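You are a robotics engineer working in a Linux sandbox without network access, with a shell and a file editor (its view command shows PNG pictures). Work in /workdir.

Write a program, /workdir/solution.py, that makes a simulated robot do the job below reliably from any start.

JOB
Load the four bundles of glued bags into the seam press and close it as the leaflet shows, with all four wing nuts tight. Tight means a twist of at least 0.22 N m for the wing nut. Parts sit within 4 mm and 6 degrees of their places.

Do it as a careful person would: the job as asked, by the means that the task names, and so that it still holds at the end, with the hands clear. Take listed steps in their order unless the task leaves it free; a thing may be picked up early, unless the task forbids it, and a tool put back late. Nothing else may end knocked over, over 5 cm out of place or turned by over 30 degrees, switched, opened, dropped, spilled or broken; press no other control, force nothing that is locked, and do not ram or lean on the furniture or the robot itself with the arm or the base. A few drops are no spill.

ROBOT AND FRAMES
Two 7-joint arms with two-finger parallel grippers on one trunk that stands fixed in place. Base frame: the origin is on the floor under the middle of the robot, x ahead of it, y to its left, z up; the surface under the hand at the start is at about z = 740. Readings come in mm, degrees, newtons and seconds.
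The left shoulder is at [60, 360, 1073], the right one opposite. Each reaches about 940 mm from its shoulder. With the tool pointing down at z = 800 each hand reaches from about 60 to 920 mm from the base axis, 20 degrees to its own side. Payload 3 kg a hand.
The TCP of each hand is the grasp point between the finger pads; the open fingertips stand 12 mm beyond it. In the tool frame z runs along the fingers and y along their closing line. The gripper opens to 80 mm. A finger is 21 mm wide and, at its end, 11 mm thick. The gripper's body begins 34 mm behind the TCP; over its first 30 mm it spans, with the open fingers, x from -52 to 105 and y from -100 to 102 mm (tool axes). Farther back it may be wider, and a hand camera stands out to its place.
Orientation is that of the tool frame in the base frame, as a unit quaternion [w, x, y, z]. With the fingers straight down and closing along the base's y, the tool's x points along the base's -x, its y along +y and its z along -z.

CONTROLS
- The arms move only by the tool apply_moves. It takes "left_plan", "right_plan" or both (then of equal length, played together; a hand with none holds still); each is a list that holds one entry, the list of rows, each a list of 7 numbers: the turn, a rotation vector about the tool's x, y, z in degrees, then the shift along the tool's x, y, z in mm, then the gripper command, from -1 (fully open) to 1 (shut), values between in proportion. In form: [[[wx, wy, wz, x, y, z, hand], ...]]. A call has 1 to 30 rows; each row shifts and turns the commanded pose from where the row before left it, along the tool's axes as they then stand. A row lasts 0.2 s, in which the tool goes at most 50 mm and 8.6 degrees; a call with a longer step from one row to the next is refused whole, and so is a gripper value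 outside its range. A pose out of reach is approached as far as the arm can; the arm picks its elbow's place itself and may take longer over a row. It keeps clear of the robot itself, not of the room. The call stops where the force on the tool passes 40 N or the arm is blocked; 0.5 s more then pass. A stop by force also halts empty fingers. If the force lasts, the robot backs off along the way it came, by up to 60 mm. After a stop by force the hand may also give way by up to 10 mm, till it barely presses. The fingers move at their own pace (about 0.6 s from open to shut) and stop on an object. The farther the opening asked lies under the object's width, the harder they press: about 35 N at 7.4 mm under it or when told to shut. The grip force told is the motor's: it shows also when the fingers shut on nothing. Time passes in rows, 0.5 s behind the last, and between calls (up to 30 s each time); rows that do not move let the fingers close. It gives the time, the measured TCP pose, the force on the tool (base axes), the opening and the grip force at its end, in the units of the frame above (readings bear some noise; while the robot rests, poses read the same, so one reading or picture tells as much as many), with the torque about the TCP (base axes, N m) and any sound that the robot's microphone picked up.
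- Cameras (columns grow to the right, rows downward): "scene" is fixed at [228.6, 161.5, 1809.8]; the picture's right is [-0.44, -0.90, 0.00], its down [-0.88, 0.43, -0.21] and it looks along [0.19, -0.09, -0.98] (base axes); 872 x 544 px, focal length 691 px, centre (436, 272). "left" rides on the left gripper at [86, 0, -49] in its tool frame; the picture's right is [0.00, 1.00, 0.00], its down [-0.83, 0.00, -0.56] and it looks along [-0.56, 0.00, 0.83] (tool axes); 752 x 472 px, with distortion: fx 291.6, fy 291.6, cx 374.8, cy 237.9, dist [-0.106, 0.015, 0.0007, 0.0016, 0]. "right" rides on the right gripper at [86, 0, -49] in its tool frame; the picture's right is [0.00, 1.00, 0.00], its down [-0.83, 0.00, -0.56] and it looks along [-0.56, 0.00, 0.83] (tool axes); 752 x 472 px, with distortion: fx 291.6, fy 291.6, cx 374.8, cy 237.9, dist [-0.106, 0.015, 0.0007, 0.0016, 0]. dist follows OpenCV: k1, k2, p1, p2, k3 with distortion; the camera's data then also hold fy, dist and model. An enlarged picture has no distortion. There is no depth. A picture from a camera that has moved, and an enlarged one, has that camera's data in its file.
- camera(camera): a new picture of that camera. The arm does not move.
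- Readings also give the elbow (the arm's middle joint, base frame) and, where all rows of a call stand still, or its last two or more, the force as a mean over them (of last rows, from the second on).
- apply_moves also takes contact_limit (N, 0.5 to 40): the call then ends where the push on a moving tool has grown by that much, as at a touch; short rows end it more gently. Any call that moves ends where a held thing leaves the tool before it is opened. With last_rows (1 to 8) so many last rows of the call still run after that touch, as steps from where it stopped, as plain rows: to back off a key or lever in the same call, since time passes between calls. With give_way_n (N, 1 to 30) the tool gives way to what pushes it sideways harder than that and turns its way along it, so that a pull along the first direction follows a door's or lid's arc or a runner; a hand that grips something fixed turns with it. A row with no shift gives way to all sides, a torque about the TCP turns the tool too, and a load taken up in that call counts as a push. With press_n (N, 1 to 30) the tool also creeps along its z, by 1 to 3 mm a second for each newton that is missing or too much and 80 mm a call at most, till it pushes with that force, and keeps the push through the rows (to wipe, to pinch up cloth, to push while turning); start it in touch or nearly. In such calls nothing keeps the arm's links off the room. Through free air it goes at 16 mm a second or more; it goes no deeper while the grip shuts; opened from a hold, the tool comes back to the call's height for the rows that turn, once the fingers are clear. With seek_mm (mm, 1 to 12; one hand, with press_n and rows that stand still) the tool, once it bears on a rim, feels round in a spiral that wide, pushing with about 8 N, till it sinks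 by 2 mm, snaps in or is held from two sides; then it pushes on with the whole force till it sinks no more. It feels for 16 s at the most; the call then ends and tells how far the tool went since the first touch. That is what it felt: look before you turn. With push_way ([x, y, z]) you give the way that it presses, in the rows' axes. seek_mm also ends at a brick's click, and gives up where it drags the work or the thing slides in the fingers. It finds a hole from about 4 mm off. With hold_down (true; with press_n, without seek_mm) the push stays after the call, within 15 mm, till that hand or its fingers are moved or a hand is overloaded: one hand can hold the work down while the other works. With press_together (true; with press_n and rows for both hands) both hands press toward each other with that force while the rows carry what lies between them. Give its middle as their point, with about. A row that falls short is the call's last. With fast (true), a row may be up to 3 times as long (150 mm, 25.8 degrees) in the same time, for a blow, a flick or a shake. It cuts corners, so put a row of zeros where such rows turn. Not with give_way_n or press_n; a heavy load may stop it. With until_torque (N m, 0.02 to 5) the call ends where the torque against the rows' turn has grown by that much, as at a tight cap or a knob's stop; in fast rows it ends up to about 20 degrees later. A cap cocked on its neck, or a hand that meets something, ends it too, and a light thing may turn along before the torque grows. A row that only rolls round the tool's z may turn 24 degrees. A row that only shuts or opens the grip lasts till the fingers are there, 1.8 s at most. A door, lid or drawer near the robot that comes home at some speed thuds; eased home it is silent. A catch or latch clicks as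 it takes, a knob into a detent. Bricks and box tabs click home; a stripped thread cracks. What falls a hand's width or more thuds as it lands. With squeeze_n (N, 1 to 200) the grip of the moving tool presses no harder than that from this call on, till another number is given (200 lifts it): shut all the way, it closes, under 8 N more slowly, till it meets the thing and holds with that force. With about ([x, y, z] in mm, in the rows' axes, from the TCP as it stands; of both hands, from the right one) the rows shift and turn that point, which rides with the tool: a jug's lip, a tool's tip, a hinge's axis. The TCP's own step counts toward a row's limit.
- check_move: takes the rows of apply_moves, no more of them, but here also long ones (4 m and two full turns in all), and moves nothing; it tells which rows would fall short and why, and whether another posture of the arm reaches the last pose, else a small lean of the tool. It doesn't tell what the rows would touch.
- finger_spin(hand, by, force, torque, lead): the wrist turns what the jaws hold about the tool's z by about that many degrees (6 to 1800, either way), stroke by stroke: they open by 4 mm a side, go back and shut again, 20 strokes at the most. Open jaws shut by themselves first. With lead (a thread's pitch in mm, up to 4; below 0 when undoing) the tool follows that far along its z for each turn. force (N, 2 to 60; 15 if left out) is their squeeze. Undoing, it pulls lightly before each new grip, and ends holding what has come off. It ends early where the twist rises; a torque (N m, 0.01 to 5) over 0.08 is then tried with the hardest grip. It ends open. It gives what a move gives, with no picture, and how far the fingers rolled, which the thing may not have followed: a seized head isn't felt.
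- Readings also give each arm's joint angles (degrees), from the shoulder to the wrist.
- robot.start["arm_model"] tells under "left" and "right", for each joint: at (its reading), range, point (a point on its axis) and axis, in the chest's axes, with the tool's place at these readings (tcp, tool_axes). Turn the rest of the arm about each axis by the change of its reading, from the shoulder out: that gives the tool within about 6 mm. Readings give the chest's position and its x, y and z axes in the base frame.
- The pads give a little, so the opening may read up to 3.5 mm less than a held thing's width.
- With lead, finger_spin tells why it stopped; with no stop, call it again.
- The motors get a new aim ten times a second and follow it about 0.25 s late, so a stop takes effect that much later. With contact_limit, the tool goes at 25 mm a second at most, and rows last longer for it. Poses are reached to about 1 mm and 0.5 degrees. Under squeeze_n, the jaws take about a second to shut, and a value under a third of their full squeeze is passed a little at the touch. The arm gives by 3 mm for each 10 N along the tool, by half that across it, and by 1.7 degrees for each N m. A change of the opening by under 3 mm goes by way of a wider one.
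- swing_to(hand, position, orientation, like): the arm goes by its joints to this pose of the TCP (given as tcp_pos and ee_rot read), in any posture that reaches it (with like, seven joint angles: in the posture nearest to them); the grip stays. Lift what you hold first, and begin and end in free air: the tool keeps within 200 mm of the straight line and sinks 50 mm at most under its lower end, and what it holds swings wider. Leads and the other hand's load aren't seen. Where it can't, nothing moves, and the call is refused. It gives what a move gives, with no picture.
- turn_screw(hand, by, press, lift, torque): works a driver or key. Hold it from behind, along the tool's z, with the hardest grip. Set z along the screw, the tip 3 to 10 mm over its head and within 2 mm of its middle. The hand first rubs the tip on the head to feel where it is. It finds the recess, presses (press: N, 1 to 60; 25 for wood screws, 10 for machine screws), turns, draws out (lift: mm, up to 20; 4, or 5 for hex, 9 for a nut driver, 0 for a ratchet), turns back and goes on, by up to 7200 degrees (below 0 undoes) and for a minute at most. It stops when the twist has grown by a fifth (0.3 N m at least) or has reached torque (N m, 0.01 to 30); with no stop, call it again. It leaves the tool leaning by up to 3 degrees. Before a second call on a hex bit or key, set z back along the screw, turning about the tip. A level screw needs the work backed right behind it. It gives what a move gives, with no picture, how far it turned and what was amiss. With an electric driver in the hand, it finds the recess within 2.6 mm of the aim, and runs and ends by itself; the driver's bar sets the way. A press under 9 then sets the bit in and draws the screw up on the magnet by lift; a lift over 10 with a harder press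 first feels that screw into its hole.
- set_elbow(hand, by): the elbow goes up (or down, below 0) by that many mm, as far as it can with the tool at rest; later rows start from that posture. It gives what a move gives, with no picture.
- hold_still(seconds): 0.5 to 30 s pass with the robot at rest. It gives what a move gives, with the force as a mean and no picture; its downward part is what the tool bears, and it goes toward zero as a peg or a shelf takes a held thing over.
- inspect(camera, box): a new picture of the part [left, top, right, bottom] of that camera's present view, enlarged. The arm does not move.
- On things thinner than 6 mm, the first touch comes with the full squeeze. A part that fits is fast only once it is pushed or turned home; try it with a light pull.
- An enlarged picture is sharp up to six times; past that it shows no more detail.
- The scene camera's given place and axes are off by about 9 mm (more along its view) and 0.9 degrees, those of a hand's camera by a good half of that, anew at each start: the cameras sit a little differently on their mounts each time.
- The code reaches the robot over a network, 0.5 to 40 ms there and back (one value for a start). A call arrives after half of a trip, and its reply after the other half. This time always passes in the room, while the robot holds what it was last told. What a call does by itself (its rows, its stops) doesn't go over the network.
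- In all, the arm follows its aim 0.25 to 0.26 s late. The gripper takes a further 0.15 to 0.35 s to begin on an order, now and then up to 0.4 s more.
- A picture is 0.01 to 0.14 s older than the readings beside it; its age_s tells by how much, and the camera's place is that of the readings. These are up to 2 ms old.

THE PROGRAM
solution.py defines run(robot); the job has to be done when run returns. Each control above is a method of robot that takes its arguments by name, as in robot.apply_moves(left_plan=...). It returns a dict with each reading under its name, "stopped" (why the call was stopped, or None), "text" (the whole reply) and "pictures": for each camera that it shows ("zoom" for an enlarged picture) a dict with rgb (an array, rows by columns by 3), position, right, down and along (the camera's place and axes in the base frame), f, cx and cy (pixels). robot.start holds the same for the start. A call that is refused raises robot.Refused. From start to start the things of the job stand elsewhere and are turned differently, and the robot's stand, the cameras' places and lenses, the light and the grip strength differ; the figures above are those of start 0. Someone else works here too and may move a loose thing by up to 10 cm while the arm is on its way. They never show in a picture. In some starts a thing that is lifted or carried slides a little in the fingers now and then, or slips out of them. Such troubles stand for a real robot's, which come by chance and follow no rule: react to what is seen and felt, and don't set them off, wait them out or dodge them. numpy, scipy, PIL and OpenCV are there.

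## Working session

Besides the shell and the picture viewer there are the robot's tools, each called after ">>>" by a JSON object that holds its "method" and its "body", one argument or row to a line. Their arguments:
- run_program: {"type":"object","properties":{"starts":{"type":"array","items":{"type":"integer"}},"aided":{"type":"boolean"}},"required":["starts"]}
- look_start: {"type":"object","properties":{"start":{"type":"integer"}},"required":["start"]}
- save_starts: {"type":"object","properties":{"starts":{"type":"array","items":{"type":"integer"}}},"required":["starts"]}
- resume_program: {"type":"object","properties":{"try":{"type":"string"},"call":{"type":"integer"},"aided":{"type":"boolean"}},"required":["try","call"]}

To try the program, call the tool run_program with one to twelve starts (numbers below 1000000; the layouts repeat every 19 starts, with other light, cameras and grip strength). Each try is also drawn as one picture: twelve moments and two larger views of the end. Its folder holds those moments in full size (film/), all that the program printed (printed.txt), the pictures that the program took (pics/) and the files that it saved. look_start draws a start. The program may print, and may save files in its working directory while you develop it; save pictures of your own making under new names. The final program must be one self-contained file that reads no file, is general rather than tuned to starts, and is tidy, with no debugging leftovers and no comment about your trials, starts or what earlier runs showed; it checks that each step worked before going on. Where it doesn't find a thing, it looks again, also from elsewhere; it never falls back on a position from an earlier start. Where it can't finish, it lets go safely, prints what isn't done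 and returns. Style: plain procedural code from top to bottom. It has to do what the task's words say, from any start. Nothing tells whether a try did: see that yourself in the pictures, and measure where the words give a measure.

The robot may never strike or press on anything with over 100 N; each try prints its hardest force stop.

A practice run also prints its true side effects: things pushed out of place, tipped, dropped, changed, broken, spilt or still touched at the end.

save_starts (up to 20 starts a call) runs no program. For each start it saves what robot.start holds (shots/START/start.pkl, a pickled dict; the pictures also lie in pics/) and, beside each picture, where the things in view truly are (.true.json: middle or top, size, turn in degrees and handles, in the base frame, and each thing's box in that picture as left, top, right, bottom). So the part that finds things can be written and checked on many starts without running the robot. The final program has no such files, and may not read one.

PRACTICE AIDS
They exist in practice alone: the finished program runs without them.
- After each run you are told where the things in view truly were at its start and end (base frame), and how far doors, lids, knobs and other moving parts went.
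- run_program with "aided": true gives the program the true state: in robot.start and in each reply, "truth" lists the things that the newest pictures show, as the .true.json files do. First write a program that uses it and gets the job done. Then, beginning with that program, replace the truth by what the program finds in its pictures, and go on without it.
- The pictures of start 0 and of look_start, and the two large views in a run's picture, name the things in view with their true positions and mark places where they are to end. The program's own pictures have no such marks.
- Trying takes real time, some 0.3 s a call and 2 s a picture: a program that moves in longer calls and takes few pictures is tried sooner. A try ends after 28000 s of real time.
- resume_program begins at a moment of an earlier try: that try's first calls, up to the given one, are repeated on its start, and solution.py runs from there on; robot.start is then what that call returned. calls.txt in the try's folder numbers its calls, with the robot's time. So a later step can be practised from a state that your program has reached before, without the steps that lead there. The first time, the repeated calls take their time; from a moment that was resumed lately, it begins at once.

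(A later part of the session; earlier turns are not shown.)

```bash
cd /workdir/dev; cat p4_plan.py p5_job.py
```

```text
# ---------------------------------------------------------------- choosing grips

# For each part: (width between the fingers, heights of the fingertips, shifts along the part, turns of the hand).
GRIPS = {
    'bundle': [(55, (12,), (8, 0, 20, 32, 50), (0, 180))],
    'middle board': [(16, (7.5,), (0, -15, 15, -30, 30, -45, 45), (0, 180))],
    'top board': [(16, (14.5,), (0, -15, 15, -30, 30, -45, 45), (0, 180))],
    'clamp bar': [(24, (2.5, 5, 7.5), (-24, 24, -33, 33, -12, 12, 0, -45, 45, -60, 60), (0, 180))],
    'washer': [(22, (2, 4.5), (0,), range(0, 360, 15))],
    'wing nut': [(42, (9,), (0,), (90, 270)), (16.6, (2, 5), (0,), (0, 180, 20, 200, -20, 160))],
}
ROOM = 3


def grips(name, tilts=(0,)):
    """All ways to hold a part: the tool's pose in the part's frame, the width, and how awkward it is."""
    for kind, (width, tips, shifts, turns) in enumerate(GRIPS[name]):
        for tip, shift, spin, tilt in product(tips, shifts, turns, tilts):
            height = tip + 10.5 * np.sin(np.radians(abs(tilt))) + TIP * np.cos(np.radians(tilt))
            yield (flat((0, 0, 0), spin) @ tool_at((-shift, 0, height), 0, tilt), width,
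                   1.5 * kind + .7 * (tip - tips[0]) + .3 * shifts.index(shift) + .12 * abs(tilt))


def room(G, width, points):
    """The least gap between the hand, on its way down to the pose G, and the table or these points."""
    x, y, z = put(inv(G), points).T
    outside = np.abs(y) - width / 2
    gaps = [np.maximum.reduce([np.abs(x) - 10.5, outside - 12.5, -outside, z - TIP + 8 * (z > TIP)]),
            np.maximum.reduce([np.abs(x) - 15, outside - 24, -outside, z + 3])]
    for _, lo, hi in HAND:
        gaps.append(np.maximum.reduce([lo[0] - x, x - hi[0], np.abs(y) - hi[1], z - hi[2]]) + 1)
        gaps.append(put(G, list(product((lo[0], hi[0]), (lo[1], hi[1]), (hi[2],))))[:, 2] - TABLE)
    return np.concatenate(gaps).min()


def strain(hand, G):
    """How near the arm comes to its limits on the way down to G; infinite where it can't go."""
    r = radius(hand, G[:3, 3] - 207 * G[:3, 2])
    wrist = abs(tool_yaw(hand, G) - easy_yaw(hand, G[:3, 3]))
    if not 308 < r < 778 or wrist > 150 or lean_of(G) > 55 or G[2, 2] > 0:
        return np.inf
    return (max(0, 350 - r) + max(0, r - 720)) / 25 + (wrist / 110) ** 4


def ways_to_pick(part, things, tilts=(0,)):
    """The grips with which a hand can get at a part, the best first."""
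    points, ways = obstacles(things, part['pose'], part), []
    for rel, width, awkward in grips(part['name'], tilts):
        G = part['pose'] @ rel
        hands = [hand for hand in SIDE if strain(hand, G) < np.inf]
        gap = room(G, width, points) if hands else 0
        if gap >= ROOM:
            awkward += 8 * sum(np.abs(untwist(inv(G) @ old) / [1.5, 1.5, .5, 2, 2, 6]).max() < 7 for old in state['blocked'])
            ways += [dict(part=part, hand=hand, rel=rel, width=width, opening=width + min(gap, 10),
                          cost=awkward + strain(hand, G) + .15 * max(0, 10 - gap) ** 2) for hand in hands]
    return sorted(ways, key=lambda way: way['cost'])


def way_to_put(way, place, points, least):
    """The way of picking, completed by the best turn of the part at a place; None if there is none."""
    spins = range(0, 360, 15) if way['part']['name'] in ('washer', 'wing nut') else (0, 180)
    start, options = way['part']['pose'] @ way['rel'], []
    for spin in spins:
        G = place @ flat((0, 0, 0), spin) @ way['rel']
        swivel = abs(tool_yaw(way['hand'], G) - tool_yaw(way['hand'], start))
        options.append((strain(way['hand'], G) + swivel / 120, spin, G))
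    for cost, spin, G in sorted(options, key=lambda option: option[0]):
        if cost < np.inf and room(G, way['width'] + 4, points) >= least:
            return dict(way, spin=flat((0, 0, 0), spin), cost=way['cost'] + cost)


def way_to_load(part, place, things):
    """The best way to take a part straight to its place in the press; None if there is none."""
    points = obstacles([thing for thing in things if thing['loaded']], place, within=170)
    best = None
    for way in ways_to_pick(part, things):
        if best and way['cost'] >= best['cost']:
            break
        way = way_to_put(way, place, points, .5)
        if way and (not best or way['cost'] < best['cost']):
            best = way
    return best


def way_to_shift(part, things, works):
    """A way to set a part down on a free spot of the table where works(part) holds; None if there is none."""
    ways = ways_to_pick(part, things, (0, -12, 12, -24, 24, 36))
    ways = [way for way in ways if way['cost'] < ways[0]['cost'] + 5][:40]
    others = cKDTree(obstacles(things, part['pose'], part, np.inf)[:, :2])
    body = surface(part['name'])[::3]
    spots = [flat((x, y, TABLE), yaw) for x in range(240, 800, 20) for y in range(-500, 500, 20)
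             for yaw in yaw_of(part['pose']) + np.array([0, -45, 45, 90])
             if cv2.pointPolygonTest(state['table'], (x, y), True) > 45]
    for spot in sorted(spots, key=lambda spot: apart(spot, part['pose']) + .4 * abs(nearest(yaw_of(spot) - yaw_of(part['pose']), 0))):
        if ways and others.query(put(spot, body)[:, :2], distance_upper_bound=28)[0].min() == np.inf:
            points = obstacles(things, spot, part)
            if works(dict(part, pose=spot)):
                for way in ways:
                    G = spot @ way['rel']
                    if strain(way['hand'], G) < 3 and room(G, way['width'] + 6, points) >= 6:
                        return dict(way, spot=spot)



# ---------------------------------------------------------------- picking and placing

CARRY = 135
HOPS = [(0, 0)] + [(r * np.cos(a), r * np.sin(a)) for r, n in ((1, 6), (2, 12)) for a in np.arange(n) * 2 * np.pi / n]


class Setback(Exception):
    """A step went wrong in a way that a new look and another try may mend."""


def refit(pic, thing, sigma, hands=()):
    """The pose of a thing in a picture, where the other things and these hands may hide parts of it."""
    more = [(HAND + finger_shape(reading(hand, 'opening')), tool(hand)) for hand in hands]
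    sigma = np.array(sigma, float)
    if thing['name'] == 'washer':
        sigma[5] = .01
    pose, quality = fit_well(pic, SHAPE[thing['name']], thing['pose'], sigma, covers(thing) + more)
    log('    fit', pic['hand'], thing['name'], untwist(inv(thing['pose']) @ pose), quality)  # DEV
    return pose, quality


def close_look(hand, part):
    return look(hand, middle(part['name'], part['pose']), 100) if part['name'] in SMALL else look(hand)


def back(G, distance):
    return G @ frame((0, 0, -distance))


def refresh_neighbours(pic, part):
    """Measure anew the press and the loose things round a part, so that the gaps between them are known."""
    for thing in known():
        points = put(thing['pose'], surface(thing['name']))
        near = np.linalg.norm(points[:, :2] - part['pose'][:2, 3], axis=1).min() < (130 if thing['loaded'] else 70)
        if near and thing is not part and thing['name'] != 'leaflet' and (thing is top_board() or not thing['loaded']):
            pose, quality = refit(pic, thing, [3, 3, 1, .2, .2, 1])
            if quality > .75 and in_view(pic, points).mean() > .5:
                move_press(thing, pose) if thing['loaded'] else thing.update(pose=lying(pose))


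def sight(hand, part, sigma, pic=None):
    pose, quality = refit(pic or close_look(hand, part), part, sigma)
    if quality < .62:
        raise Setback('is not where it was seen')
    part['pose'] = lying(pose)


def hover(way):
    hand, G = way['hand'], back(way['part']['pose'] @ way['rel'], 120)
    park(OTHER[hand])
    rise(hand)
    swing(hand, up(G, 80))
    state['grip'][hand] = 1 - way['opening'] / 40
    go(hand, G)


def reach(way):
    """Bring the open fingers round a part, guided by the hand's camera."""
    hand, part, rel = way['hand'], way['part'], way['rel']
    log('FETCH', part['name'], hand, part['pose'][:3, 3], 'rel', rel[:3, 3], tool_yaw(hand, part['pose'] @ rel), lean_of(rel), 'open', way['opening'], 'cost', way['cost'])  # DEV
    hover(way)
    pic = look(hand)
    refresh_neighbours(pic, part)
    sight(hand, part, [4, 4, 1.5, .3, .3, 3], None if part['name'] in SMALL else pic)
    gap = room(part['pose'] @ rel, way['width'], obstacles(state['things'], part['pose'], part))
    log('  gap', gap)  # DEV
    if gap < ROOM - 1:
        state['blocked'].append(part['pose'] @ rel)
        return False
    state['grip'][hand] = 1 - (way['width'] + np.clip(gap, ROOM, 10)) / 40
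    blocked = glide(hand, back(part['pose'] @ rel, 26), pace=.12, limit=8)
    if not blocked:
        sight(hand, part, [1, 1, .7, .1, .1, 1])
        G = part['pose'] @ rel
        blocked = glide(hand, back(G, 21), G, pace=.08, limit=6) and (inv(tool(hand)) @ G)[2, 3] > 2.5
    if blocked:
        log('  blocked', untwist(inv(tool(hand)) @ part['pose'] @ rel), ft(hand))  # DEV
        state['blocked'].append(part['pose'] @ rel)
        raise Setback('could not be reached: the hand touched something')
    return True


def grip(way):
    opening = open_to(way['hand'], 0)
    log('  opening', opening, ft(way['hand']))  # DEV
    if not way['width'] - 4 < opening < way['width'] + 2:
        raise Setback('was not gripped')


def fetch(way):
    """Grip a part and lift it; tells whether there was room for the hand."""
    hand, part = way['hand'], way['part']
    if not reach(way):
        return False
    grip(way)
    way.update(held=inv(way['rel']), origin=tool(hand))
    carry(way, back(tool(hand), 25), up(back(tool(hand), 25), max(TABLE + CARRY - part['pose'][2, 3] - 22, 40)))
    return True


def holding(way):
    return 'held' in way and state['grip'][way['hand']] > .9 and reading(way['hand'], 'opening') > way['width'] - 4


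def check_hold(way):
    way['part']['pose'] = tool(way['hand']) @ way['held']
    if not holding(way):
        raise Setback('slipped out of the fingers')


def carry(way, *goals):
    stopped = go(way['hand'], *goals, pace=.6)['stopped']
    check_hold(way)
    if stopped:
        raise Setback('met something on its way')


def measure_hold(way, pic=None):
    """See how the part sits between the fingers."""
    part = way['part']
    check_hold(way)
    pic = pic or close_look(way['hand'], part)
    across = np.abs(way['held'][1, :3]) if part['name'] != 'washer' else np.zeros(3)
    sigma = np.r_[2 - 1.6 * across, .5 + 1.5 * across] if part['name'] != 'washer' else np.array([1.5, 1.5, 2, 1.5, 1.5, .01])
    pose, quality = max((fit_well(pic, SHAPE[part['name']], part['pose'], sigma * [1, 1, 1, k, k, k]) for k in (.5, 3)), key=lambda pair: pair[1])
    log('    in hand', untwist(inv(part['pose']) @ pose), quality)  # DEV
    if quality < .55:
        raise Setback('has shifted in the fingers')
    way['held'], part['pose'] = inv(pic['tool']) @ pose, pose


def lower(way, depth, limit=4, **options):
    """Lower a held part that far, or till a second touch confirms the first; gives the way that is left."""
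    hand = way['hand']
    z = tool(hand)[2, 3] - depth
    for _ in range(2):
        touched = glide(hand, up(tool(hand), z - tool(hand)[2, 3]), pace=.07, limit=limit, **options)
        check_hold(way)
        if not touched:
            break
    log('  left', tool(hand)[2, 3] - z)  # DEV
    return tool(hand)[2, 3] - z


def over(way, place, height):
    """The tool's pose that holds the part over a place in the press, its underside that high above the bed's."""
    return bed()['pose'] @ up(place, height - place[2, 3]) @ way['spin'] @ inv(way['held'])


def let_go(way, gap=5):
    hand = way['hand']
    state['grip'][hand] = 1 - (way['width'] + gap) / 40
    glide(hand, back(tool(hand), 1))
    open_to(hand, way['width'] + gap)
    glide(hand, back(tool(hand), 30), pace=.2)


def set_down(way, G):
    """Take a held part to the table, where the tool's pose G puts it."""
    hand = way['hand']
    high = max(TABLE + CARRY + 25, tool(hand)[2, 3])
    carry(way, up(tool(hand), high - tool(hand)[2, 3]), up(back(G, 25), high - back(G, 25)[2, 3]), back(G, 25), back(G, 12))
    lower(way, 18)
    let_go(way)


def shift(way):
    if fetch(way):
        measure_hold(way)
        set_down(way, way['spot'] @ inv(way['held']))
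        way['part']['pose'] = flat(np.r_[way['part']['pose'][:2, 3], TABLE], yaw_of(way['part']['pose']))


def seat(way, place, **options):
    """Lower a part onto what lies under its place, and let go."""
    check_hold(way)
    if lower(way, way['part']['pose'][2, 3] - bed()['pose'][2, 3] - place[2, 3] + 5, **options) > 9.5:
        raise Setback('does not go down to its place')
    let_go(way)


def lay_bundle(way, place):
    hand = way['hand']
    carry(way, over(way, place, CARRY))
    carry(way, over(way, place, place[2, 3] + 28))
    pic = look(hand)
    measure_hold(way, pic)
    under = top_board()
    pose, quality = refit(pic, under, [2, 2, 1, .1, .1, .4])
    if quality < .6:
        raise Setback('was not put in: the press is not where it was seen')
    move_press(under, pose)
    glide(hand, over(way, place, place[2, 3] + 20), pace=.1)
    seat(way, place)


def thread_on(way, place, hop):
    """Lower a part onto its studs, trying a little to each side where it meets their tops."""
    hand = way['hand']
    glide(hand, over(way, place, STUD_TOP + 4), pace=.15)
    top, last = tool(hand)[2, 3] - 4, np.zeros(2)
    for offset in hop * np.array(HOPS):
        if (offset != last).any():
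            glide(hand, shifted(tool(hand), np.r_[offset - last, 3]), pace=.1)
        last = offset
        touched = glide(hand, up(tool(hand), top - 8 - tool(hand)[2, 3]), pace=.04, limit=3)
        log('  hop', offset, touched, tool(hand)[2, 3] - top, ft(hand))  # DEV
        check_hold(way)
        if not touched or tool(hand)[2, 3] < top - 4:
            return seat(way, place, limit=5, give_way=2)
    raise Setback('does not go onto the studs')


def lay_board(way, place):
    hand, part = way['hand'], way['part']
    carry(way, over(way, place, CARRY))
    measure_hold(way)
    carry(way, over(way, place, STUD_TOP + 12))
    pic = look(OTHER[hand], put(bed()['pose'], [0, 0, 80]), 340)
    seen_bed, bed_quality = refit(pic, bed(), [3, 3, 1, .2, .2, .5], [hand])
    seen_part, part_quality = refit(pic, part, [3, 3, 1, .3, .3, .5], [hand])
    if min(bed_quality, part_quality) < .6:
        raise Setback('was not put in: the press is not where it was seen')
    move_press(bed(), level(part['pose']) @ inv(level(seen_part)) @ level(seen_bed))
    thread_on(way, place, 1.6)


def lay_bar(way, place):
    hand = way['hand']
    outward = 35 * np.sign(place[0, 3]) * bed()['pose'][:3, 0]
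    carry(way, shifted(over(way, place, CARRY), outward))
    carry(way, shifted(over(way, place, STUD_TOP + 15), outward))
    pic = look(hand)
    measure_hold(way, pic)
    studs = [piece for b in (-1, 1) for piece in stud(place[0, 3], STUD_Y * b, place[2, 3])]
    pose, quality = fit(pic, studs, bed()['pose'], [2, 2, 1, .1, .1, .3], covers(bed()))
    log('    studs', untwist(inv(bed()['pose']) @ pose), quality)  # DEV
    if quality < .55:
        raise Setback('was not put in: the studs are not where they were seen')
    move_press(bed(), pose)
    glide(hand, over(way, place, STUD_TOP + 8), pace=.2)
    thread_on(way, place, 1.5)


def aim_at_stud(way, place):
    """Bring a washer or nut close over its stud, and measure both in one picture."""
    hand, part = way['hand'], way['part']
    measure_hold(way)
    carry(way, over(way, place, CARRY + 15))
    glide(hand, over(way, place, STUD_TOP + 15), pace=.2)
    check_hold(way)
    foot = bed()['pose'] @ flat((*place[:2, 3], 0), 0)
    pic = look(hand, put(foot, [0, 0, STUD_TOP + 5]), 90)
    measure_hold(way, pic)
    pose, quality = fit(pic, stud(0, 0, place[2, 3] + 1), foot, [2, 2, 1, .03, .03, .01], [(SHAPE[part['name']], part['pose'])])
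    log('    stud', tool(hand)[:3, :3].T @ (pose - foot)[:3, 3], quality)  # DEV
    if quality < .5:
        raise Setback('was not put in: the stud is not where it was seen')
    move_press(bed(), shifted(bed()['pose'], put(pose, [0, 0, STUD_TOP]) - put(foot, [0, 0, STUD_TOP])))


def lay_washer(way, place):
    aim_at_stud(way, place)
    thread_on(way, place, 1.)


def sits(name, pose, place):
    """Whether a part in that pose lies flat at a place in the press."""
    off = inv(bed()['pose'] @ place) @ pose
    askew = 0 if name in SMALL else abs(nearest(yaw_of(off), 0, 180))
    return np.linalg.norm(off[:3, 3]) < 3.6 and lean_of(off) < (1.2 if name in STACK else 5) and askew < 4


def check_seat(hand, part, place):
    """Look from above whether a part that was let go lies at its place."""
    name, under = part['name'], top_board()
    go(hand, up(tool(hand), max(TABLE + place[2, 3] + 80, TABLE + 165) - tool(hand)[2, 3]))
    part['pose'] = bed()['pose'] @ place
    pic = look(hand)
    pose, quality = refit(pic, under, [2, 2, 1, .1, .1, .5])
    if quality > .7:
        move_press(under, pose)
    part['pose'] = bed()['pose'] @ place
    pose, quality = refit(close_look(hand, part) if name in SMALL else pic, part, [2, 2, 2, 1, 1, 1])
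    if quality > .6 and sits(name, pose, place):
        part['loaded'] = True
    elif quality > .6:
        part['pose'] = pose
    return part['loaded']


def recover(way, trouble):
    """Put back what the hand still holds, and look at everything anew."""
    hand, part = way['hand'], way['part']
    print(f"The {part['name']} {trouble}; looking again.")
    if holding(way):
        try:
            set_down(way, way['origin'])
        except Setback:
            pass
    open_to(hand, max(way['opening'], reading(hand, 'opening')))
    go(hand, back(tool(hand), 30), pace=.4)
    part['lost'] = not part['loaded']
    survey()


def attempt(action, way, *arguments):
    try:
        return action(way, *arguments)
    except Setback as trouble:
        recover(way, trouble)
        return False


def easy_to_take(part, moved, most=5):
    """Whether a part, moved so, can be picked with ease when its turn comes."""
    things = [thing for thing in state['things'] if thing is not part]
    if part['name'] not in STACK:
        things = [thing for thing in things if thing['name'] not in STACK]
        things += [dict(name=name, pose=bed()['pose'] @ place) for name, place, _ in STEPS if name in STACK]
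    return any(way['cost'] < most for way in ways_to_pick(moved, things))


def move_aside(parts):
    """Take the first of these parts that a hand can get at to a better spot; tells whether there was one."""
    for part in parts:
        way = way_to_shift(part, state['things'], lambda moved: easy_to_take(part, moved))
        if way:
            attempt(shift, way)
            return True
    return False


def clear_round_press():
    """Move aside the small parts that the hands could not get at once the press stands loaded."""
    for _ in range(12):
        if not move_aside(part for part in loose_parts() if part['name'] not in STACK and not easy_to_take(part, part, 10)):
            break


def choose_first_pocket():
    """Turn the bed's frame so that the first bundle goes in on the side away from the nearest clamp bar."""
    sides = [(inv(bed()['pose']) @ part['pose'])[1, 3] for part in loose_parts() if part['name'] == 'clamp bar']
    if min(sides, key=abs, default=0) > 0:
        bed()['pose'] = bed()['pose'] @ flat((0, 0, 0), 180)


def loose_parts():
    return [thing for thing in known() if not thing['loaded'] and thing['name'] != 'leaflet']


def put_in(way, place, lay):
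    hand, part = way['hand'], way['part']
    if apart(part['pose'], bed()['pose'] @ place) < 6:
        hover(way)
        if check_seat(hand, part, place @ way['spin']):
            return True
    if not fetch(way):
        return False
    lay(way, place)
    if not check_seat(hand, part, place @ way['spin']):
        raise Setback('does not lie at its place')
    return True


def load(name, place, lay):
    """Put a part of that kind at a place in the press; a part that has fallen onto something is taken first."""
    for _ in range(12):
        parts = [part for part in loose_parts() if part['name'] == name]
        astray = [part for part in loose_parts() if not on_table(part['pose'])]
        ways = [way_to_load(part, bed()['pose'] @ place, state['things']) for part in astray or parts if part['name'] == name]
        way = min(filter(None, ways), key=lambda way: way['cost'], default=None)
        if way and way['cost'] < 20:
            if attempt(put_in, way, place, lay):
                return True
        elif not move_aside(astray or parts):
            survey()
    return False


def lay_nut(way, place):
    raise KeyboardInterrupt


STACK = ('bundle', 'middle board', 'top board')
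STEPS = ([('bundle', flat((0, POCKET_Y * side, 24), 0), lay_bundle) for side in (1, -1)]
         + [('middle board', flat((0, 0, 42), 0), lay_board)]
         + [('bundle', flat((0, POCKET_Y * side, 48), 0), lay_bundle) for side in (1, -1)]
         + [('top board', flat((0, 0, 66), 0), lay_board)]
         + [('clamp bar', flat((STUD_X * end, 0, 78), 90), lay_bar) for end in (1, -1)]
         + [('washer', flat((STUD_X * a, STUD_Y * b, 90), 0), lay_washer) for a, b in CORNERS]
         + [('wing nut', flat((STUD_X * a, STUD_Y * b, 99), 0), lay_nut) for a, b in CORNERS])


def main():
    if 'things' not in state:
        get_ready()
        choose_first_pocket()
    for k, (name, place, lay) in enumerate(STEPS):
        if k < state.get('step', 0): continue  # DEV
        checkpoint(k)  # DEV
        if k < 3:
            clear_round_press()
        if not load(name, place, lay):
            print('Not done:', name)
            return


def run(robot):
    begin(robot)
    restore()  # DEV
    try:
        main()
    finally:
        dump()
```

```bash
cd /workdir/dev; cat x2.py x5.py tplan.py show.py pr.sh; ls /workdir /workdir/*/ | head -80
```

```text
def wrist(hand): return tool_yaw(hand, tool(hand)) - easy_yaw(hand, tool(hand)[:3, 3])
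def roll(hand, a, step=23, dz=0, **o):
    n = int(np.ceil(abs(a) / step))
    return play(hand, [[0, 0, a / n, 0, 0, dz / n]] * n + [np.zeros(6)] * 2, **o)['stopped']
def lay_nut(way, place):
    hand = way['hand']
    G = over(way, place, STUD_TOP)
    way['spin'] = way['spin'] @ flat((0, 0, 0), easy_yaw(hand, G[:3, 3]) + 130 - tool_yaw(hand, G))
    aim_at_stud(way, place)
    glide(hand, over(way, place, STUD_TOP + 4), pace=.15)
    z0 = tool(hand)[2, 3] - 4
    t = glide(hand, up(tool(hand), -12), pace=.03, limit=3)
    log('touch', t, tool(hand)[2, 3] - z0, ft(hand), reading(hand, 'joint angles'))
    state['way'], state['z0'] = way, z0
    checkpoint(99)
    raise KeyboardInterrupt
STEPS = [(n, p, lay_nut if n == 'wing nut' else l) for n, p, l in STEPS]
_main = main
def main():
    try: _main()
    except KeyboardInterrupt: pass

def main():
    way, z0 = state['way'], state['z0']
    hand = way['hand']
    def rel(): return tool_yaw(hand, tool(hand)) - easy_yaw(hand, tool(hand)[:3, 3])
    def show(tag):
        T = tool(hand)
        log(tag, T[:2, 3], T[2, 3] - z0, rel(), lean_of(T), ft(hand), reading(hand, 'opening'))
    def roll(a, **o):
        n = int(np.ceil(abs(a) / 23))
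        return play(hand, [[0, 0, a / n, 0, 0, 0]] * n + [np.zeros(6)] * 2, **o)
    play(hand, [np.zeros(6)] * 5, press_n=4)
    show('pressed')
    roll(rel() + 90, press_n=4)
    show('turned')
    for k in range(5):
        open_to(hand, 52)
        show('opened')
        roll(-180, give_way_n=30)
        show('back')
        open_to(hand, 0)
        show('shut')
        roll(180, press_n=4, until_torque=.3)
        show('turned')
    r = order('finger_spin', hand=hand, by=720, lead=1.25, torque=.3)
    print(r['text'])
    show('spun')
    look(hand)
import pickle,time,sys
for f in ('p1_geom.py','p2_arm.py','p3_find.py','p4_plan.py','p5_job.py'): exec(open(f).read())
L=pickle.load(open('layouts.pkl','rb'))
def shift(way):
    p=way['part']; out.append(f"[shift {p['name']} {p['pose'][:2,3].round().tolist()} -> {way['spot'][:2,3].tolist()} {way['hand'][0]} c{way['cost']:.1f} g{way['opening']-way['width']:.1f} t{lean_of(way['rel']):.0f}]")
    p['pose']=way['spot']
def put_in(way,place,lay):
    if way['cost']>5: out.append(f"{way['part']['name']}:{way['hand'][0]}{way['cost']:.0f}")
    way['part'].update(pose=bed()['pose']@place@way['spin'],loaded=True); return True
def survey(): raise KeyError
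for i in map(int,sys.argv[1:]) if sys.argv[1:] else range(19):
    t0=time.time(); things=[]; out=[]
    for n,T in L[i]:
        if not any(t['name']==n and apart(t['pose'],T)<5 for t in things): things.append(dict(name=n,pose=T,loaded=n=='bed',lost=False))
    things.sort(key=lambda t:t['name']!='bed')
    state.update(things=things,blocked=[],table=cv2.convexHull(obstacles(things,np.eye(4),None,np.inf)[:,:2].astype(np.float32)))
    choose_first_pocket()
    for k,(name,place,lay) in enumerate(STEPS):
        if k<3: clear_round_press()
        if not any(p['name']==name for p in loose_parts()): continue
        try: load(name,place,lay)
        except KeyError: out.append('NONE '+name)
    print(i,round(time.time()-t0,1),' '.join(out),flush=True)
import sys,pickle,glob,cv2,numpy as np
def folder(run):
    r,_,st=str(run).partition('.')
    return glob.glob(f'/workdir/runs/{int(r):03d}_'+(f'start{st}' if st else '*'))[0]
def load(run):
    d=folder(run)
    P=pickle.load(open(d+'/pics.pkl','rb'))
    for p in P: p['rgb']=cv2.imdecode(p['png'],1)
    return P
def draw(p,marks=True,k=1):
    im=cv2.resize(p['rgb'],None,fx=k,fy=k,interpolation=cv2.INTER_CUBIC)[:,:,::-1].copy()
    for uv,good in (p.get('marks',[]) if marks else []):
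        for u,g in zip(uv,good):
            u=np.rint((u+.5)*k-.5).astype(int)
            cv2.circle(im,(int(u[0]),int(u[1])),1 if k>1 else 0,(255,255,0) if g else (0,0,255),-1)
            if k==1 and 0<=u[1]<im.shape[0] and 0<=u[0]<im.shape[1]-1: im[u[1],u[0]+1]=(255,255,0) if g else (0,0,255)
    cv2.putText(im,str(p.get('call','')),(5,20),0,.7,(255,0,255),2)
    return im
def sheet(ims,n=2,name='/workdir/pics/a.png',scale=1):
    h,w=ims[0].shape[:2]
    ims=[cv2.resize(i,(int(w*scale),int(h*scale)),interpolation=cv2.INTER_AREA) for i in ims]
    n=min(n,len(ims))
    while len(ims)%n: ims.append(ims[0]*0)
    cv2.imwrite(name,np.vstack([np.hstack(ims[i:i+n]) for i in range(0,len(ims),n)]))
if __name__=='__main__':
    P=load(sys.argv[1]); print([p['call'] for p in P])
    a=[x for x in sys.argv[2:] if x!='n']
    sel=[p for p in P if not a or any((int(x.split('-')[0])<=p['call']<=int(x.split('-')[-1])) for x in a)]
    n=len(sel)
    sheet([draw(p,'n' not in sys.argv) for p in sel],2 if n<=6 else 3 if n<=12 else 4,scale=1 if n<=4 else .85 if n<=6 else .66 if n<=12 else .5)
cat /workdir/runs/$1*/printed.txt | grep -v "stopped in row.*touch" | cut -c1-${2:-140}
/workdir:
dev
pics
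runs
shots
solution.py
start0

/workdir/dev/:
a.txt
an1.py
an2.py
an3.py
an4.py
an5.py
b.txt
base.py
build.py
candsa.pkl
candsb.pkl
col.py
cst.py
dbg.py
dims.py
e1.py
e2.py
e3.py
e4.py
e5.py
e6.py
e7.py
e8.py
e9.py
fit.py
gaps.py
kin.py
lay.py
layouts.pkl
leaf.py
nutfit.py
old
p1_geom.py
p2_arm.py
p3_aid.py
p3_find.py
p4_plan.py
p5_job.py
pr.sh
show.py
t1.py
t2.py
t3.py
t4.py
t5.py
t6.py
t7.py
tf2.py
tfind.py
tplan.py
tsurv.py
x1.py
x2.py
x3.py
x4.py
x5.py
x6.py

/workdir/pics/:
a.png
b.png
leaf.png
ov0.png
ov12.png
ov18.png
ov6.png

/workdir/runs/:
002_start3
003_start0
004_start0
```

View /workdir/start0/pics/000_scene.png

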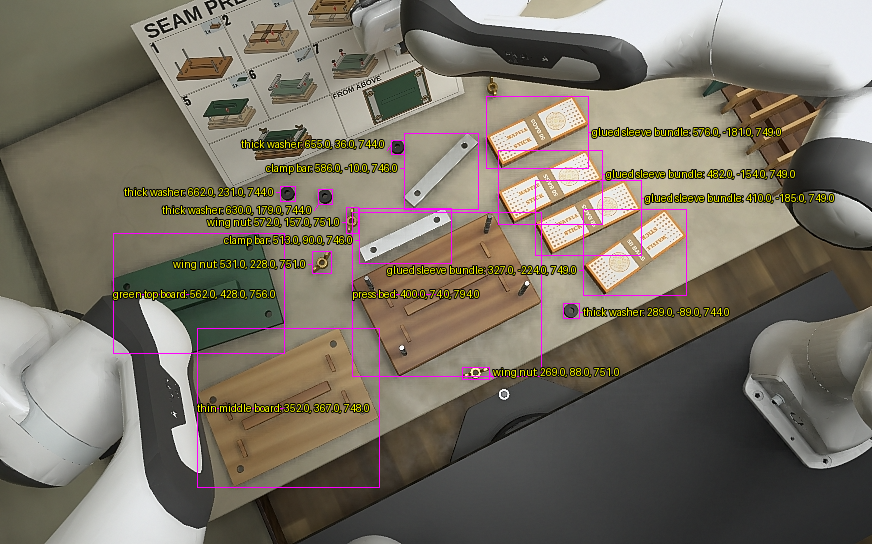

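```bash
cd /workdir/dev; ls ../runs; ./pr.sh 027 150 | head -330 | tail -240
```

```text
002_start3
003_start0
004_start0
005_start0
006_start0
007_start0
008_start0
009_start0
010_start0
011_start0
012_start0
013_start0
014_start19
014_start20
015_start19
015_start20
015_start21
015_start22
015_start23
015_start24
015_start25
015_start26
015_start27
015_start28
016_start29
016_start30
016_start31
016_start32
016_start33
016_start34
016_start35
016_start36
016_start37
017_start0
018_start0
019_start0
020_start0
021_start0
022_start11
022_start4
023_start4
024_start11
025_start11
026_start11
027_start11
028_start11
[153 191s]     press bed [ 1.17 -0.28 -0.07  0.01  0.06 -0.03] 0.91
[156 191s]     spot bundle [0.99] [ 635.76 -230.29  740.1 ] 0.09
[156 191s]   survey left {} 0
[162 198s]     spot clamp bar [0.83] [551.43 126.35 738.25] 0.13
[163 198s]     spot clamp bar [0.84] [622.03 101.77 738.33] 0.08
[164 198s]     spot wing nut [0.87] [653.73 248.1  738.72] 0.14
[165 198s]     spot wing nut [0.84] [707.88 242.91 738.27] 0.14
[166 198s]     spot washer [0.91] [472.34 -99.31 738.11] 0.33
[167 198s]     spot washer [0.96] [599.57 270.33 738.09] 0.48
[168 198s]     spot washer [0.94] [538.67 275.16 738.16] 0.43
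[169 198s]     spot washer [0.98] [712.84 -28.38 737.37] 0.28
[170 198s]     spot bundle [1.0] [ 634.47 -234.36  740.61] 0.46
[170 198s]   survey right {} 0
[170 198s] FETCH clamp bar right [551.43 126.35 738.25] rel [-24.    0.   14.5] 83.82 0.0 open 30.83 cost 1.81
[176 212s]     fit right bed [-0.76  1.01  2.01  0.08  0.01 -0.23] 0.78
[176 212s]     fit right clamp bar [-0.6   0.03 -0.06 -0.    0.   -0.06] 0.71
[176 212s]     fit right clamp bar [-0.47  0.47 -0.14 -0.    0.   -0.12] 0.77
[176 212s]   gap 4.69
[178 217s]     fit right clamp bar [ 1.99 -0.25  0.97  0.    0.01  0.05] 0.75
[179 220s]   blocked [-0.47  0.38  4.02  0.26  0.23 -0.23] [-0.6  -0.8   1.2   0.01  0.05  0.  ]
The clamp bar could not be reached: the hand touched something; looking again.
[188 234s]     press bed [ 1.11 -0.61 -1.33  0.01  0.06  0.01] 0.89
[190 234s]   survey left {} 0
[196 241s]     spot clamp bar [0.89] [552.29 127.04 739.14] 0.52
[197 241s]     spot clamp bar [0.82] [622.54 102.58 738.37] 0.09
[198 241s]     spot wing nut [0.89] [654.37 249.41 739.2 ] 0.13
[199 241s]     spot wing nut [0.84] [708.67 244.29 738.93] 0.26
[200 241s]     spot washer [0.92] [600.34 271.76 738.48] 0.51
[201 241s]     spot washer [0.94] [539.55 276.44 738.45] 0.52
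[202 241s]     spot washer [0.98] [713.82 -26.46 737.56] 0.41
[203 241s]     spot bundle [0.99] [ 635.42 -232.29  740.59] 0.27
[203 241s]   survey right {} 0
[203 241s] FETCH clamp bar left [552.29 127.04 739.14] rel [-12.   0.  17.] -96.19 0.0 open 32.22 cost 3.43
[209 255s]     fit left bed [ 0.14 -1.12 -2.01  0.01 -0.16  0.32] 0.94
[209 255s]     fit left clamp bar [-0.49  0.86 -0.04  0.    0.01  0.07] 0.97
[209 255s]     fit left clamp bar [-1.21  0.71 -1.44 -0.   -0.03  0.25] 1.0
[209 255s]   gap 8.79
[211 261s]     fit left clamp bar [ 0.51  0.29  0.52 -0.    0.01 -0.2 ] 0.92
[213 265s]   opening 23.6 [ 0.3  -0.5  -0.7  -0.06 -0.02  0.04]
[215 267s]     in hand [-0.43 -0.18 -2.14  0.02  0.35  0.08] 0.97
[218 275s]   left 4.3
[221 279s] FETCH middle board left [412.93 435.06 738.16] rel [ 0.   0.  19.5] -91.61 0.0 open 26 cost 0.1
[226 286s]     fit left middle board [-0.6   1.64  0.61 -0.   -0.1  -0.37] 1.0
[226 286s]   gap 40.66
[228 291s]     fit left middle board [-1.27 -0.49  0.01 -0.01 -0.07 -0.04] 0.94
[230 296s]   opening 15.8 [-1.   -0.1   0.4  -0.2   0.12  0.  ]
[233 302s]     in hand [ 0.29 -0.2   0.07  0.05 -0.05 -0.04] 0.94
[235 304s]     fit right bed [ 1.65 -0.09  1.63  0.02  0.04 -0.24] 0.87
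[235 304s]     fit right middle board [1.08 0.48 0.98 0.16 0.1  0.1 ] 0.92
[237 309s]   hop [0. 0.] False -8.0 [-0.4   0.2  -1.5  -0.01  0.   -0.02]
[239 315s]   left 4.4
[244 320s]     fit left bed [ 0.36  0.88  0.04 -0.    0.    0.23] 0.91
[244 320s]     fit left middle board [ 0.68 -0.42 -0.3   0.09 -0.19 -0.43] 0.97
[244 320s] STEP 3
[244 320s] FETCH bundle right [ 635.42 -232.29  740.59] rel [-8.  0. 24.] 91.79 0.0 open 65 cost 0.02
[251 330s]     fit right bundle [-1.1  -0.27  1.42 -0.01 -0.02 -0.09] 0.99
[251 330s]   gap 56.42
[253 335s]     fit right bundle [ 1.03  0.79 -0.51 -0.01 -0.01 -0.01] 0.98
[255 341s]   opening 54.2 [ 0.9  -0.4   0.3  -0.03 -0.01  0.  ]
[259 350s]     in hand [ 0.76  0.03  0.25 -0.29  0.09 -0.38] 0.99
[259 350s]     fit right middle board [ 0.28 -0.72  0.55 -0.01 -0.01 -0.37] 0.88
[262 355s]   left 4.89
[267 361s]     fit right middle board [-0.18 -0.21  0.69  0.01 -0.02 -0.15] 0.88
[267 361s]     fit right bundle [-0.52  0.4   1.07 -0.03 -0.06  0.47] 0.92
[267 361s] STEP 4
[267 361s] FETCH bundle right [ 354.54 -132.17  740.04] rel [-8.  0. 24.] 81.99 0.0 open 65 cost 0.06
[272 367s]     fit right bundle [-0.73 -0.28  1.33  0.01 -0.09 -0.18] 0.99
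[272 367s]   gap 53.29
[274 372s]     fit right bundle [ 1.11  2.34 -0.19 -0.01  0.   -1.25] 0.14
The bundle is not where it was seen; looking again.
[283 386s]     press middle board [ 1.07 -0.4  -0.55  0.06 -0.04  0.16] 0.96
[286 386s]     spot bundle [0.2] [ 353.63 -129.73  740.01] 0.48
[287 386s]     spot bundle [0.36] [530.95  70.09 739.83] 0.04
[288 386s]     spot bundle [0.28] [531.   137.25 740.3 ] 0.13
[289 386s]     spot bundle [0.2] [528.91 108.73 738.91] 0.05
[291 386s]     spot bundle [0.99] [ 356.56 -209.39  740.16] 0.12
[291 386s]   survey left {} 0
[297 394s]     spot clamp bar [0.97] [540.25 -21.66 739.58] 0.11
[298 394s]     spot clamp bar [0.93] [623.49 102.24 738.53] 0.54
[299 394s]     spot wing nut [0.89] [655.34 248.45 738.93] 0.09
[300 394s]     spot wing nut [0.79] [709.58 243.19 738.62] 0.29
[301 394s]     spot washer [0.92] [601.45 270.91 738.24] 0.46
[302 394s]     spot washer [0.95] [540.56 275.79 738.29] 0.5
[302 394s]   survey right {} 0
[302 394s] FETCH bundle left [ 356.25 -209.37  740.44] rel [ 8. -0. 24.] -98.57 0.0 open 65 cost 0.07
[308 406s]     fit left bundle [-0.06 -0.54 -2.35 -0.   -0.11 -0.02] 1.0
[308 406s]   gap 56.09
[310 411s]     fit left bundle [-0.28  0.09  0.49 -0.   -0.02  0.09] 0.97
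[312 416s]   opening 54.1 [ 0.7  -0.5  -0.5  -0.01  0.04 -0.01]
[316 424s]     in hand [-0.23 -0.15  0.32  0.02 -0.09 -0.06] 0.99
[316 424s]     fit left middle board [ 1.66 -0.29 -1.68 -0.01  0.03  0.1 ] 0.95
[319 430s]   left 4.52
[324 436s]     fit left middle board [ 0.3   0.8  -0.6   0.01 -0.01  0.01] 0.87
[324 436s]     fit left bundle [-0.4  -0.36  0.19 -0.04  0.06  0.06] 0.99
[324 436s] STEP 5
[324 436s] FETCH top board left [597.82 430.59 740.54] rel [ 0.   0.  26.5] -89.03 0.0 open 26 cost 0.06
[329 443s]     fit left top board [ 3.63  2.23  0.19  0.07 -0.16 -0.02] 0.98
[329 443s]   gap 61.23
[331 448s]     fit left top board [-0.58 -0.52 -1.09  0.03 -0.02  0.03] 0.92
[333 453s]   opening 15.8 [-0.5   0.9  -0.2  -0.02 -0.04  0.04]
[336 459s]     in hand [-0.01 -0.05  0.31  0.21 -0.21 -0.04] 0.98
[338 460s]     fit right bed [-1.19 -4.81  0.2  -0.02  0.06 -0.07] 0.71
[338 460s]     fit right top board [ 1.46 -1.6   0.91  0.25  0.09 -0.13] 0.85
[340 464s]   hop [0. 0.] True 2.8 [ 0.3   0.9  -3.4   0.    0.04  0.01]
[342 466s]   hop [1.6 0. ] True 1.7 [ 0.2   0.   -3.1  -0.03  0.03  0.  ]
[344 469s]   hop [0.8  1.39] True 1.8 [-0.1  -0.5  -3.2  -0.01  0.03  0.01]
[346 471s]   hop [-0.8   1.39] True 1.2 [ 0.2   0.2  -2.6  -0.01  0.    0.01]
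[348 474s]   hop [-1.6  0. ] True 1.3 [ 0.8   0.4  -2.6  -0.04 -0.01 -0.01]
[350 476s]   hop [-0.8  -1.39] True 2.5 [ 0.6  -0.1  -3.6   0.    0.    0.04]
[352 479s]   hop [ 0.8  -1.39] True 1.7 [-0.2  -0.2  -3.7   0.01 -0.03 -0.03]
[354 481s]   hop [3.2 0. ] True 2.3 [-0.4  -0.1  -2.4   0.03  0.06 -0.02]
[356 484s]   hop [2.77 1.6 ] True 3.0 [ 0.3   0.3  -2.9   0.05 -0.02  0.04]
[358 486s]   hop [1.6  2.77] True 1.8 [ 0.1  -0.6  -3.    0.01 -0.01 -0.02]
[360 488s]   hop [0.  3.2] True 0.7 [-0.7  -0.2  -2.8  -0.01  0.01 -0.02]
[362 491s]   hop [-1.6   2.77] True 1.2 [-1.    0.3  -2.5   0.01 -0.03  0.01]
[364 494s]   hop [-2.77  1.6 ] True 0.4 [-0.1  -0.1  -3.3   0.02 -0.01 -0.02]
[366 496s]   hop [-3.2  0. ] True 1.1 [ 0.6   0.1  -2.6   0.01  0.04 -0.02]
[368 498s]   hop [-2.77 -1.6 ] True 1.4 [-0.3  0.5 -4.9  0.   0.   0. ]
[370 501s]   hop [-1.6  -2.77] True 2.4 [ 0.4   0.2  -4.   -0.03 -0.02  0.03]
[372 504s]   hop [-0.  -3.2] True 2.4 [ 0.3   0.1  -3.6   0.01  0.02 -0.01]
[374 506s]   hop [ 1.6  -2.77] True 1.2 [-0.7  -0.3  -2.4   0.01  0.    0.01]
[376 509s]   hop [ 2.77 -1.6 ] True 1.3 [ 0.4   0.9  -3.1  -0.01  0.03 -0.02]
The top board does not go onto the studs; looking again.
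[379 517s]   left 9.0
[389 530s]     press middle board [ 1.83  3.13  1.52  0.03 -0.01  0.1 ] 0.93
[391 530s]   survey left {} 0
[397 536s]     spot clamp bar [0.82] [624.   103.17 738.56] 0.3
[398 536s]     spot wing nut [0.88] [655.89 250.69 739.57] 0.06
[399 536s]     spot wing nut [0.88] [701.15  86.59 739.4 ] 0.05
[400 536s]     spot washer [0.92] [601.52 272.94 738.81] 0.38
[401 536s]     spot washer [0.95] [540.7  277.48 738.79] 0.43
[402 536s]     spot washer [0.97] [715.57 -25.98 737.74] 0.19
[402 536s]   survey right {} 0
[402 536s] FETCH top board left [596.61 432.44 740.49] rel [ 0.   0.  26.5] -89.25 0.0 open 26 cost 0.06
[408 549s]     fit left top board [ 0.54  1.59 -1.34  0.08 -0.25  0.03] 0.99
[408 549s]   gap 59.65
[410 554s]     fit left top board [ 0.97 -0.47  0.34  0.04 -0.05 -0.02] 0.92
[412 559s]   opening 15.5 [-0.4  -0.7   2.2  -0.27 -0.09 -0.1 ]
[415 565s]     in hand [ 0.25 -0.19 -0.11 -0.05 -0.16 -0.09] 0.96
[417 567s]     fit right bed [ 0.01  0.8  -0.38  0.03 -0.04  0.2 ] 0.78
[417 567s]     fit right top board [0.15 0.28 0.83 0.21 0.02 0.03] 0.85
[419 570s]   hop [0. 0.] True 2.6 [-0.1   0.6  -3.1   0.05 -0.02  0.01]
[421 573s]   hop [1.6 0. ] True 2.3 [-1.1   0.6  -2.3  -0.12 -0.1  -0.05]
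[423 575s]   hop [0.8  1.39] True 2.5 [-0.7  -1.   -0.9  -0.24 -0.16 -0.03]
[425 578s]   hop [-0.8   1.39] True 2.3 [ 0.4   0.7  -2.8  -0.01  0.03 -0.02]
[427 580s]   hop [-1.6  0. ] True 2.8 [ 0.3   0.3  -2.6   0.   -0.01  0.02]
[429 582s]   hop [-0.8  -1.39] True 2.8 [-0.3   0.1  -2.7  -0.03 -0.01 -0.01]
[431 585s]   hop [ 0.8  -1.39] True 3.2 [-0.6  -0.2  -3.1   0.01 -0.02  0.04]
[433 587s]   hop [3.2 0. ] True 2.2 [-0.4  0.2 -3.   0.   0.   0. ]
[435 590s]   hop [2.77 1.6 ] True 2.6 [ 0.3   0.4  -3.6  -0.01  0.03  0.  ]
[437 592s]   hop [1.6  2.77] True 2.1 [ 0.    0.4  -3.2  -0.02 -0.04  0.  ]
[439 595s]   hop [0.  3.2] True 2.0 [-0.8  -0.5  -2.5   0.01  0.    0.  ]
[441 597s]   hop [-1.6   2.77] True 3.0 [ 1.1  -0.3  -2.3  -0.01  0.01 -0.02]
[443 600s]   hop [-2.77  1.6 ] True 3.0 [ 0.5   1.1  -2.9   0.04  0.01  0.02]
[445 602s]   hop [-3.2  0. ] True 2.4 [ 0.    0.4  -3.2  -0.04 -0.03  0.02]
[447 605s]   hop [-2.77 -1.6 ] True 1.8 [-0.1  -0.8  -3.6   0.02  0.01  0.  ]
[449 607s]   hop [-1.6  -2.77] True 3.4 [-0.4  -1.1  -1.7  -0.19 -0.1  -0.03]
[451 610s]   hop [-0.  -3.2] True 1.7 [ 0.8   0.9  -2.6  -0.01 -0.01 -0.01]
[453 612s]   hop [ 1.6  -2.77] True 2.7 [ 0.8   0.4  -3.4  -0.02 -0.02  0.  ]
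[455 615s]   hop [ 2.77 -1.6 ] True 2.6 [ 0.5   0.4  -2.9  -0.03 -0.01  0.02]
The top board does not go onto the studs; looking again.
[458 623s]   left 7.3
[468 637s]     press middle board [ 1.43  2.11  1.99  0.03  0.08 -0.2 ] 0.9
[470 637s]   survey left {} 0
[476 642s]     spot clamp bar [0.85] [622.86 102.42 738.45] 0.24
[477 642s]     spot wing nut [0.87] [654.57 249.53 739.73] 0.08
[478 642s]     spot wing nut [0.84] [709.03 244.6  739.1 ] 0.28
[479 642s]     spot washer [0.93] [600.52 271.91 739.05] 0.41
[480 642s]     spot washer [0.96] [539.49 276.48 739.1 ] 0.4
[481 642s]     spot washer [0.97] [714.33 -26.97 737.71] 0.14
[481 642s]   survey right {} 0
[481 642s] FETCH top board left [596.79 429.43 740.17] rel [ 0.   0.  26.5] -89.49 0.0 open 26 cost 0.05
[487 655s]     fit left top board [ 1.31  2.48 -0.19  0.08 -0.2   0.1 ] 0.99
[487 655s]   gap 60.48
[489 660s]     fit left top board [-1.32 -2.09  0.24  0.03 -0.05 -0.03] 0.92
[491 665s]   opening 15.8 [-0.2   0.6   0.6  -0.18 -0.09 -0.03]
[494 671s]     in hand [-0.1  -0.16 -0.19 -0.03 -0.04 -0.  ] 0.95
[496 672s]     fit right bed [ 3.28 -1.07  0.04  0.04  0.03 -0.08] 0.73
[496 672s]     fit right top board [ 2.68 -1.12  0.63  0.16  0.06 -0.14] 0.86
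[498 676s]   hop [0. 0.] True -1.0 [-0.3   0.3  -2.8  -0.02  0.01  0.05]
[500 678s]   hop [1.6 0. ] True 3.1 [-0.9   0.7  -3.5  -0.01  0.04 -0.03]
[502 680s]   hop [0.8  1.39] True 4.2 [-0.4  -0.5  -4.   -0.03 -0.06 -0.05]
[504 683s]   hop [-0.8   1.39] True 4.0 [-1.1   0.   -4.4   0.01  0.    0.  ]
[506 687s]   hop [-1.6  0. ] False -7.2 [ 0.4  -0.2  -2.3  -0.01  0.    0.02]
[508 691s]   left 8.76
[513 696s]     fit left middle board [0. 0. 0. 0. 0. 0.] 0.0
[513 696s]     fit left top board [-0.69  3.45  3.97  0.14 -0.14  0.08] 0.92
The top board does not lie at its place; looking again.
[520 704s]     press middle board [-1.79  3.3   0.28 -0.01 -0.01  0.09] 0.45
[521 704s]     press middle board [-1.8   3.29 -0.02  0.01 -0.    0.08] 0.38
[522 704s]     press middle board [34.1  -6.99  0.08 -0.    0.01 -0.01] 0.26
[523 704s]     press middle board [ 27.58 -78.64   0.17   0.01  -0.    -0.04] 0.25
[525 704s]   survey left {} 0
[529 711s]     press middle board [ 0.33  2.93  0.03  0.03  0.   -0.16] 0.93
[532 711s]     spot clamp bar [0.82] [622.44 102.26 738.32] 0.06
[533 711s]     spot wing nut [0.89] [654.2  248.67 739.65] 0.13
[534 711s]     spot wing nut [0.84] [708.43 243.77 739.01] 0.3
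[535 711s]     spot washer [0.83] [600.5  270.85 739.19] 0.37
[536 711s]     spot washer [0.91] [539.37 275.53 739.27] 0.58
[536 711s]   survey right {} 0
[543 724s]     fit right middle board [0. 0. 0. 0. 0. 0.] 0.0
[543 724s]     fit right top board [ 0.29  3.8   4.37  0.04  0.14 -0.16] 0.91
[543 724s] FETCH top board right [420.08 129.6  806.43] rel [ 0.   0.  26.5] 89.76 0.0 open 26 cost 0.0
[548 729s]     fit right middle board [0. 0. 0. 0. 0. 0.] 0.0
[548 729s]     fit right top board [-1.35  0.29  0.34 -0.06  0.06  0.06] 0.9
[548 729s]   gap 27.22
[550 734s]     fit right top board [ 0.16  0.23 -0.52  0.02  0.02 -0.  ] 0.94
[552 739s]   opening 15.5 [-0.4  -0.5   0.4  -0.07  0.01  0.02]
[555 742s]     in hand [ 0.5   0.09 -0.7  -0.01 -0.3  -0.15] 0.97
[557 743s]     fit left bed [ 3.69  0.31 -0.16 -0.    0.01 -0.04] 0.8
[557 743s]     fit left top board [-0.57  0.55 -0.87 -0.28  0.06  0.18] 0.93
[559 746s]   hop [0. 0.] True 3.9 [ 0.4   0.   -1.7   0.01  0.06  0.02]
[561 749s]   hop [1.6 0. ] True 4.0 [ 0.3   0.1  -2.6   0.01 -0.03  0.02]
[563 751s]   hop [0.8  1.39] True 3.0 [ 0.4  -0.2  -2.3   0.04 -0.02  0.03]
[565 754s]   hop [-0.8   1.39] True 4.5 [-0.4  -0.2  -2.5   0.05 -0.01  0.  ]
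[567 756s]   hop [-1.6  0. ] True 2.0 [ 0.6  -0.1  -3.2   0.    0.02  0.04]
[569 759s]   hop [-0.8  -1.39] True 1.8 [ 1.3   0.3  -1.7  -0.04  0.   -0.01]
[571 761s]   hop [ 0.8  -1.39] True 2.7 [ 0.2   0.   -2.9   0.07 -0.03  0.02]
[573 764s]   hop [3.2 0. ] True 2.4 [ 0.2   1.   -2.6   0.   -0.02  0.01]
[575 766s]   hop [2.77 1.6 ] True 1.9 [ 0.1   0.2  -3.7  -0.03  0.   -0.02]
[577 769s]   hop [1.6  2.77] True 2.8 [-0.4  -0.4  -1.1  -0.14 -0.08 -0.05]
[579 771s]   hop [0.  3.2] True 2.9 [-0.4   0.3  -2.6   0.01 -0.03  0.  ]
[581 774s]   hop [-1.6   2.77] True 3.7 [ 0.1  -0.2  -2.5   0.18  0.12  0.11]
[583 776s]   hop [-2.77  1.6 ] True 3.1 [-0.4  -0.8  -3.2   0.11 -0.04  0.  ]
[585 779s]   hop [-3.2  0. ] True 2.4 [-0.2   0.2  -2.9   0.01  0.   -0.04]
[587 781s]   hop [-2.77 -1.6 ] True 4.0 [-1.2  -0.7  -0.9   0.18  0.15  0.1 ]
[589 784s]   hop [-1.6  -2.77] True 2.7 [ 0.4   0.6  -2.5   0.08 -0.07  0.  ]
[591 786s]   hop [-0.  -3.2] True 4.4 [-1.3  -0.4  -2.2   0.1  -0.04  0.06]
[593 789s]   hop [ 1.6  -2.77] True 3.5 [ 0.   -0.3  -3.2   0.01  0.   -0.01]
[595 791s]   hop [ 2.77 -1.6 ] True 2.5 [-0.2   0.1  -3.1   0.02 -0.01 -0.02]
The top board does not go onto the studs; looking again.
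[598 797s]   left 3.2
[610 814s]     press middle board [-3.65  6.31  0.62 -0.02 -0.01  0.22] 0.44
[611 814s]     press middle board [-3.67  6.24  0.07  0.01  0.    0.25] 0.4
[612 814s]     press middle board [32.   -1.29 -0.07  0.    0.01  0.27] 0.23
[613 814s]     press middle board [ 27.   -68.83   0.07  -0.01  -0.     0.57] 0.29
[615 814s]   survey left {} 0
[619 820s]     press middle board [-4.13  4.58 -0.46  0.03 -0.04 -0.14] 0.91
[622 820s]     spot clamp bar [0.83] [622.51 103.25 738.16] 0.26
[623 820s]     spot wing nut [0.89] [654.22 249.04 739.41] 0.1
```

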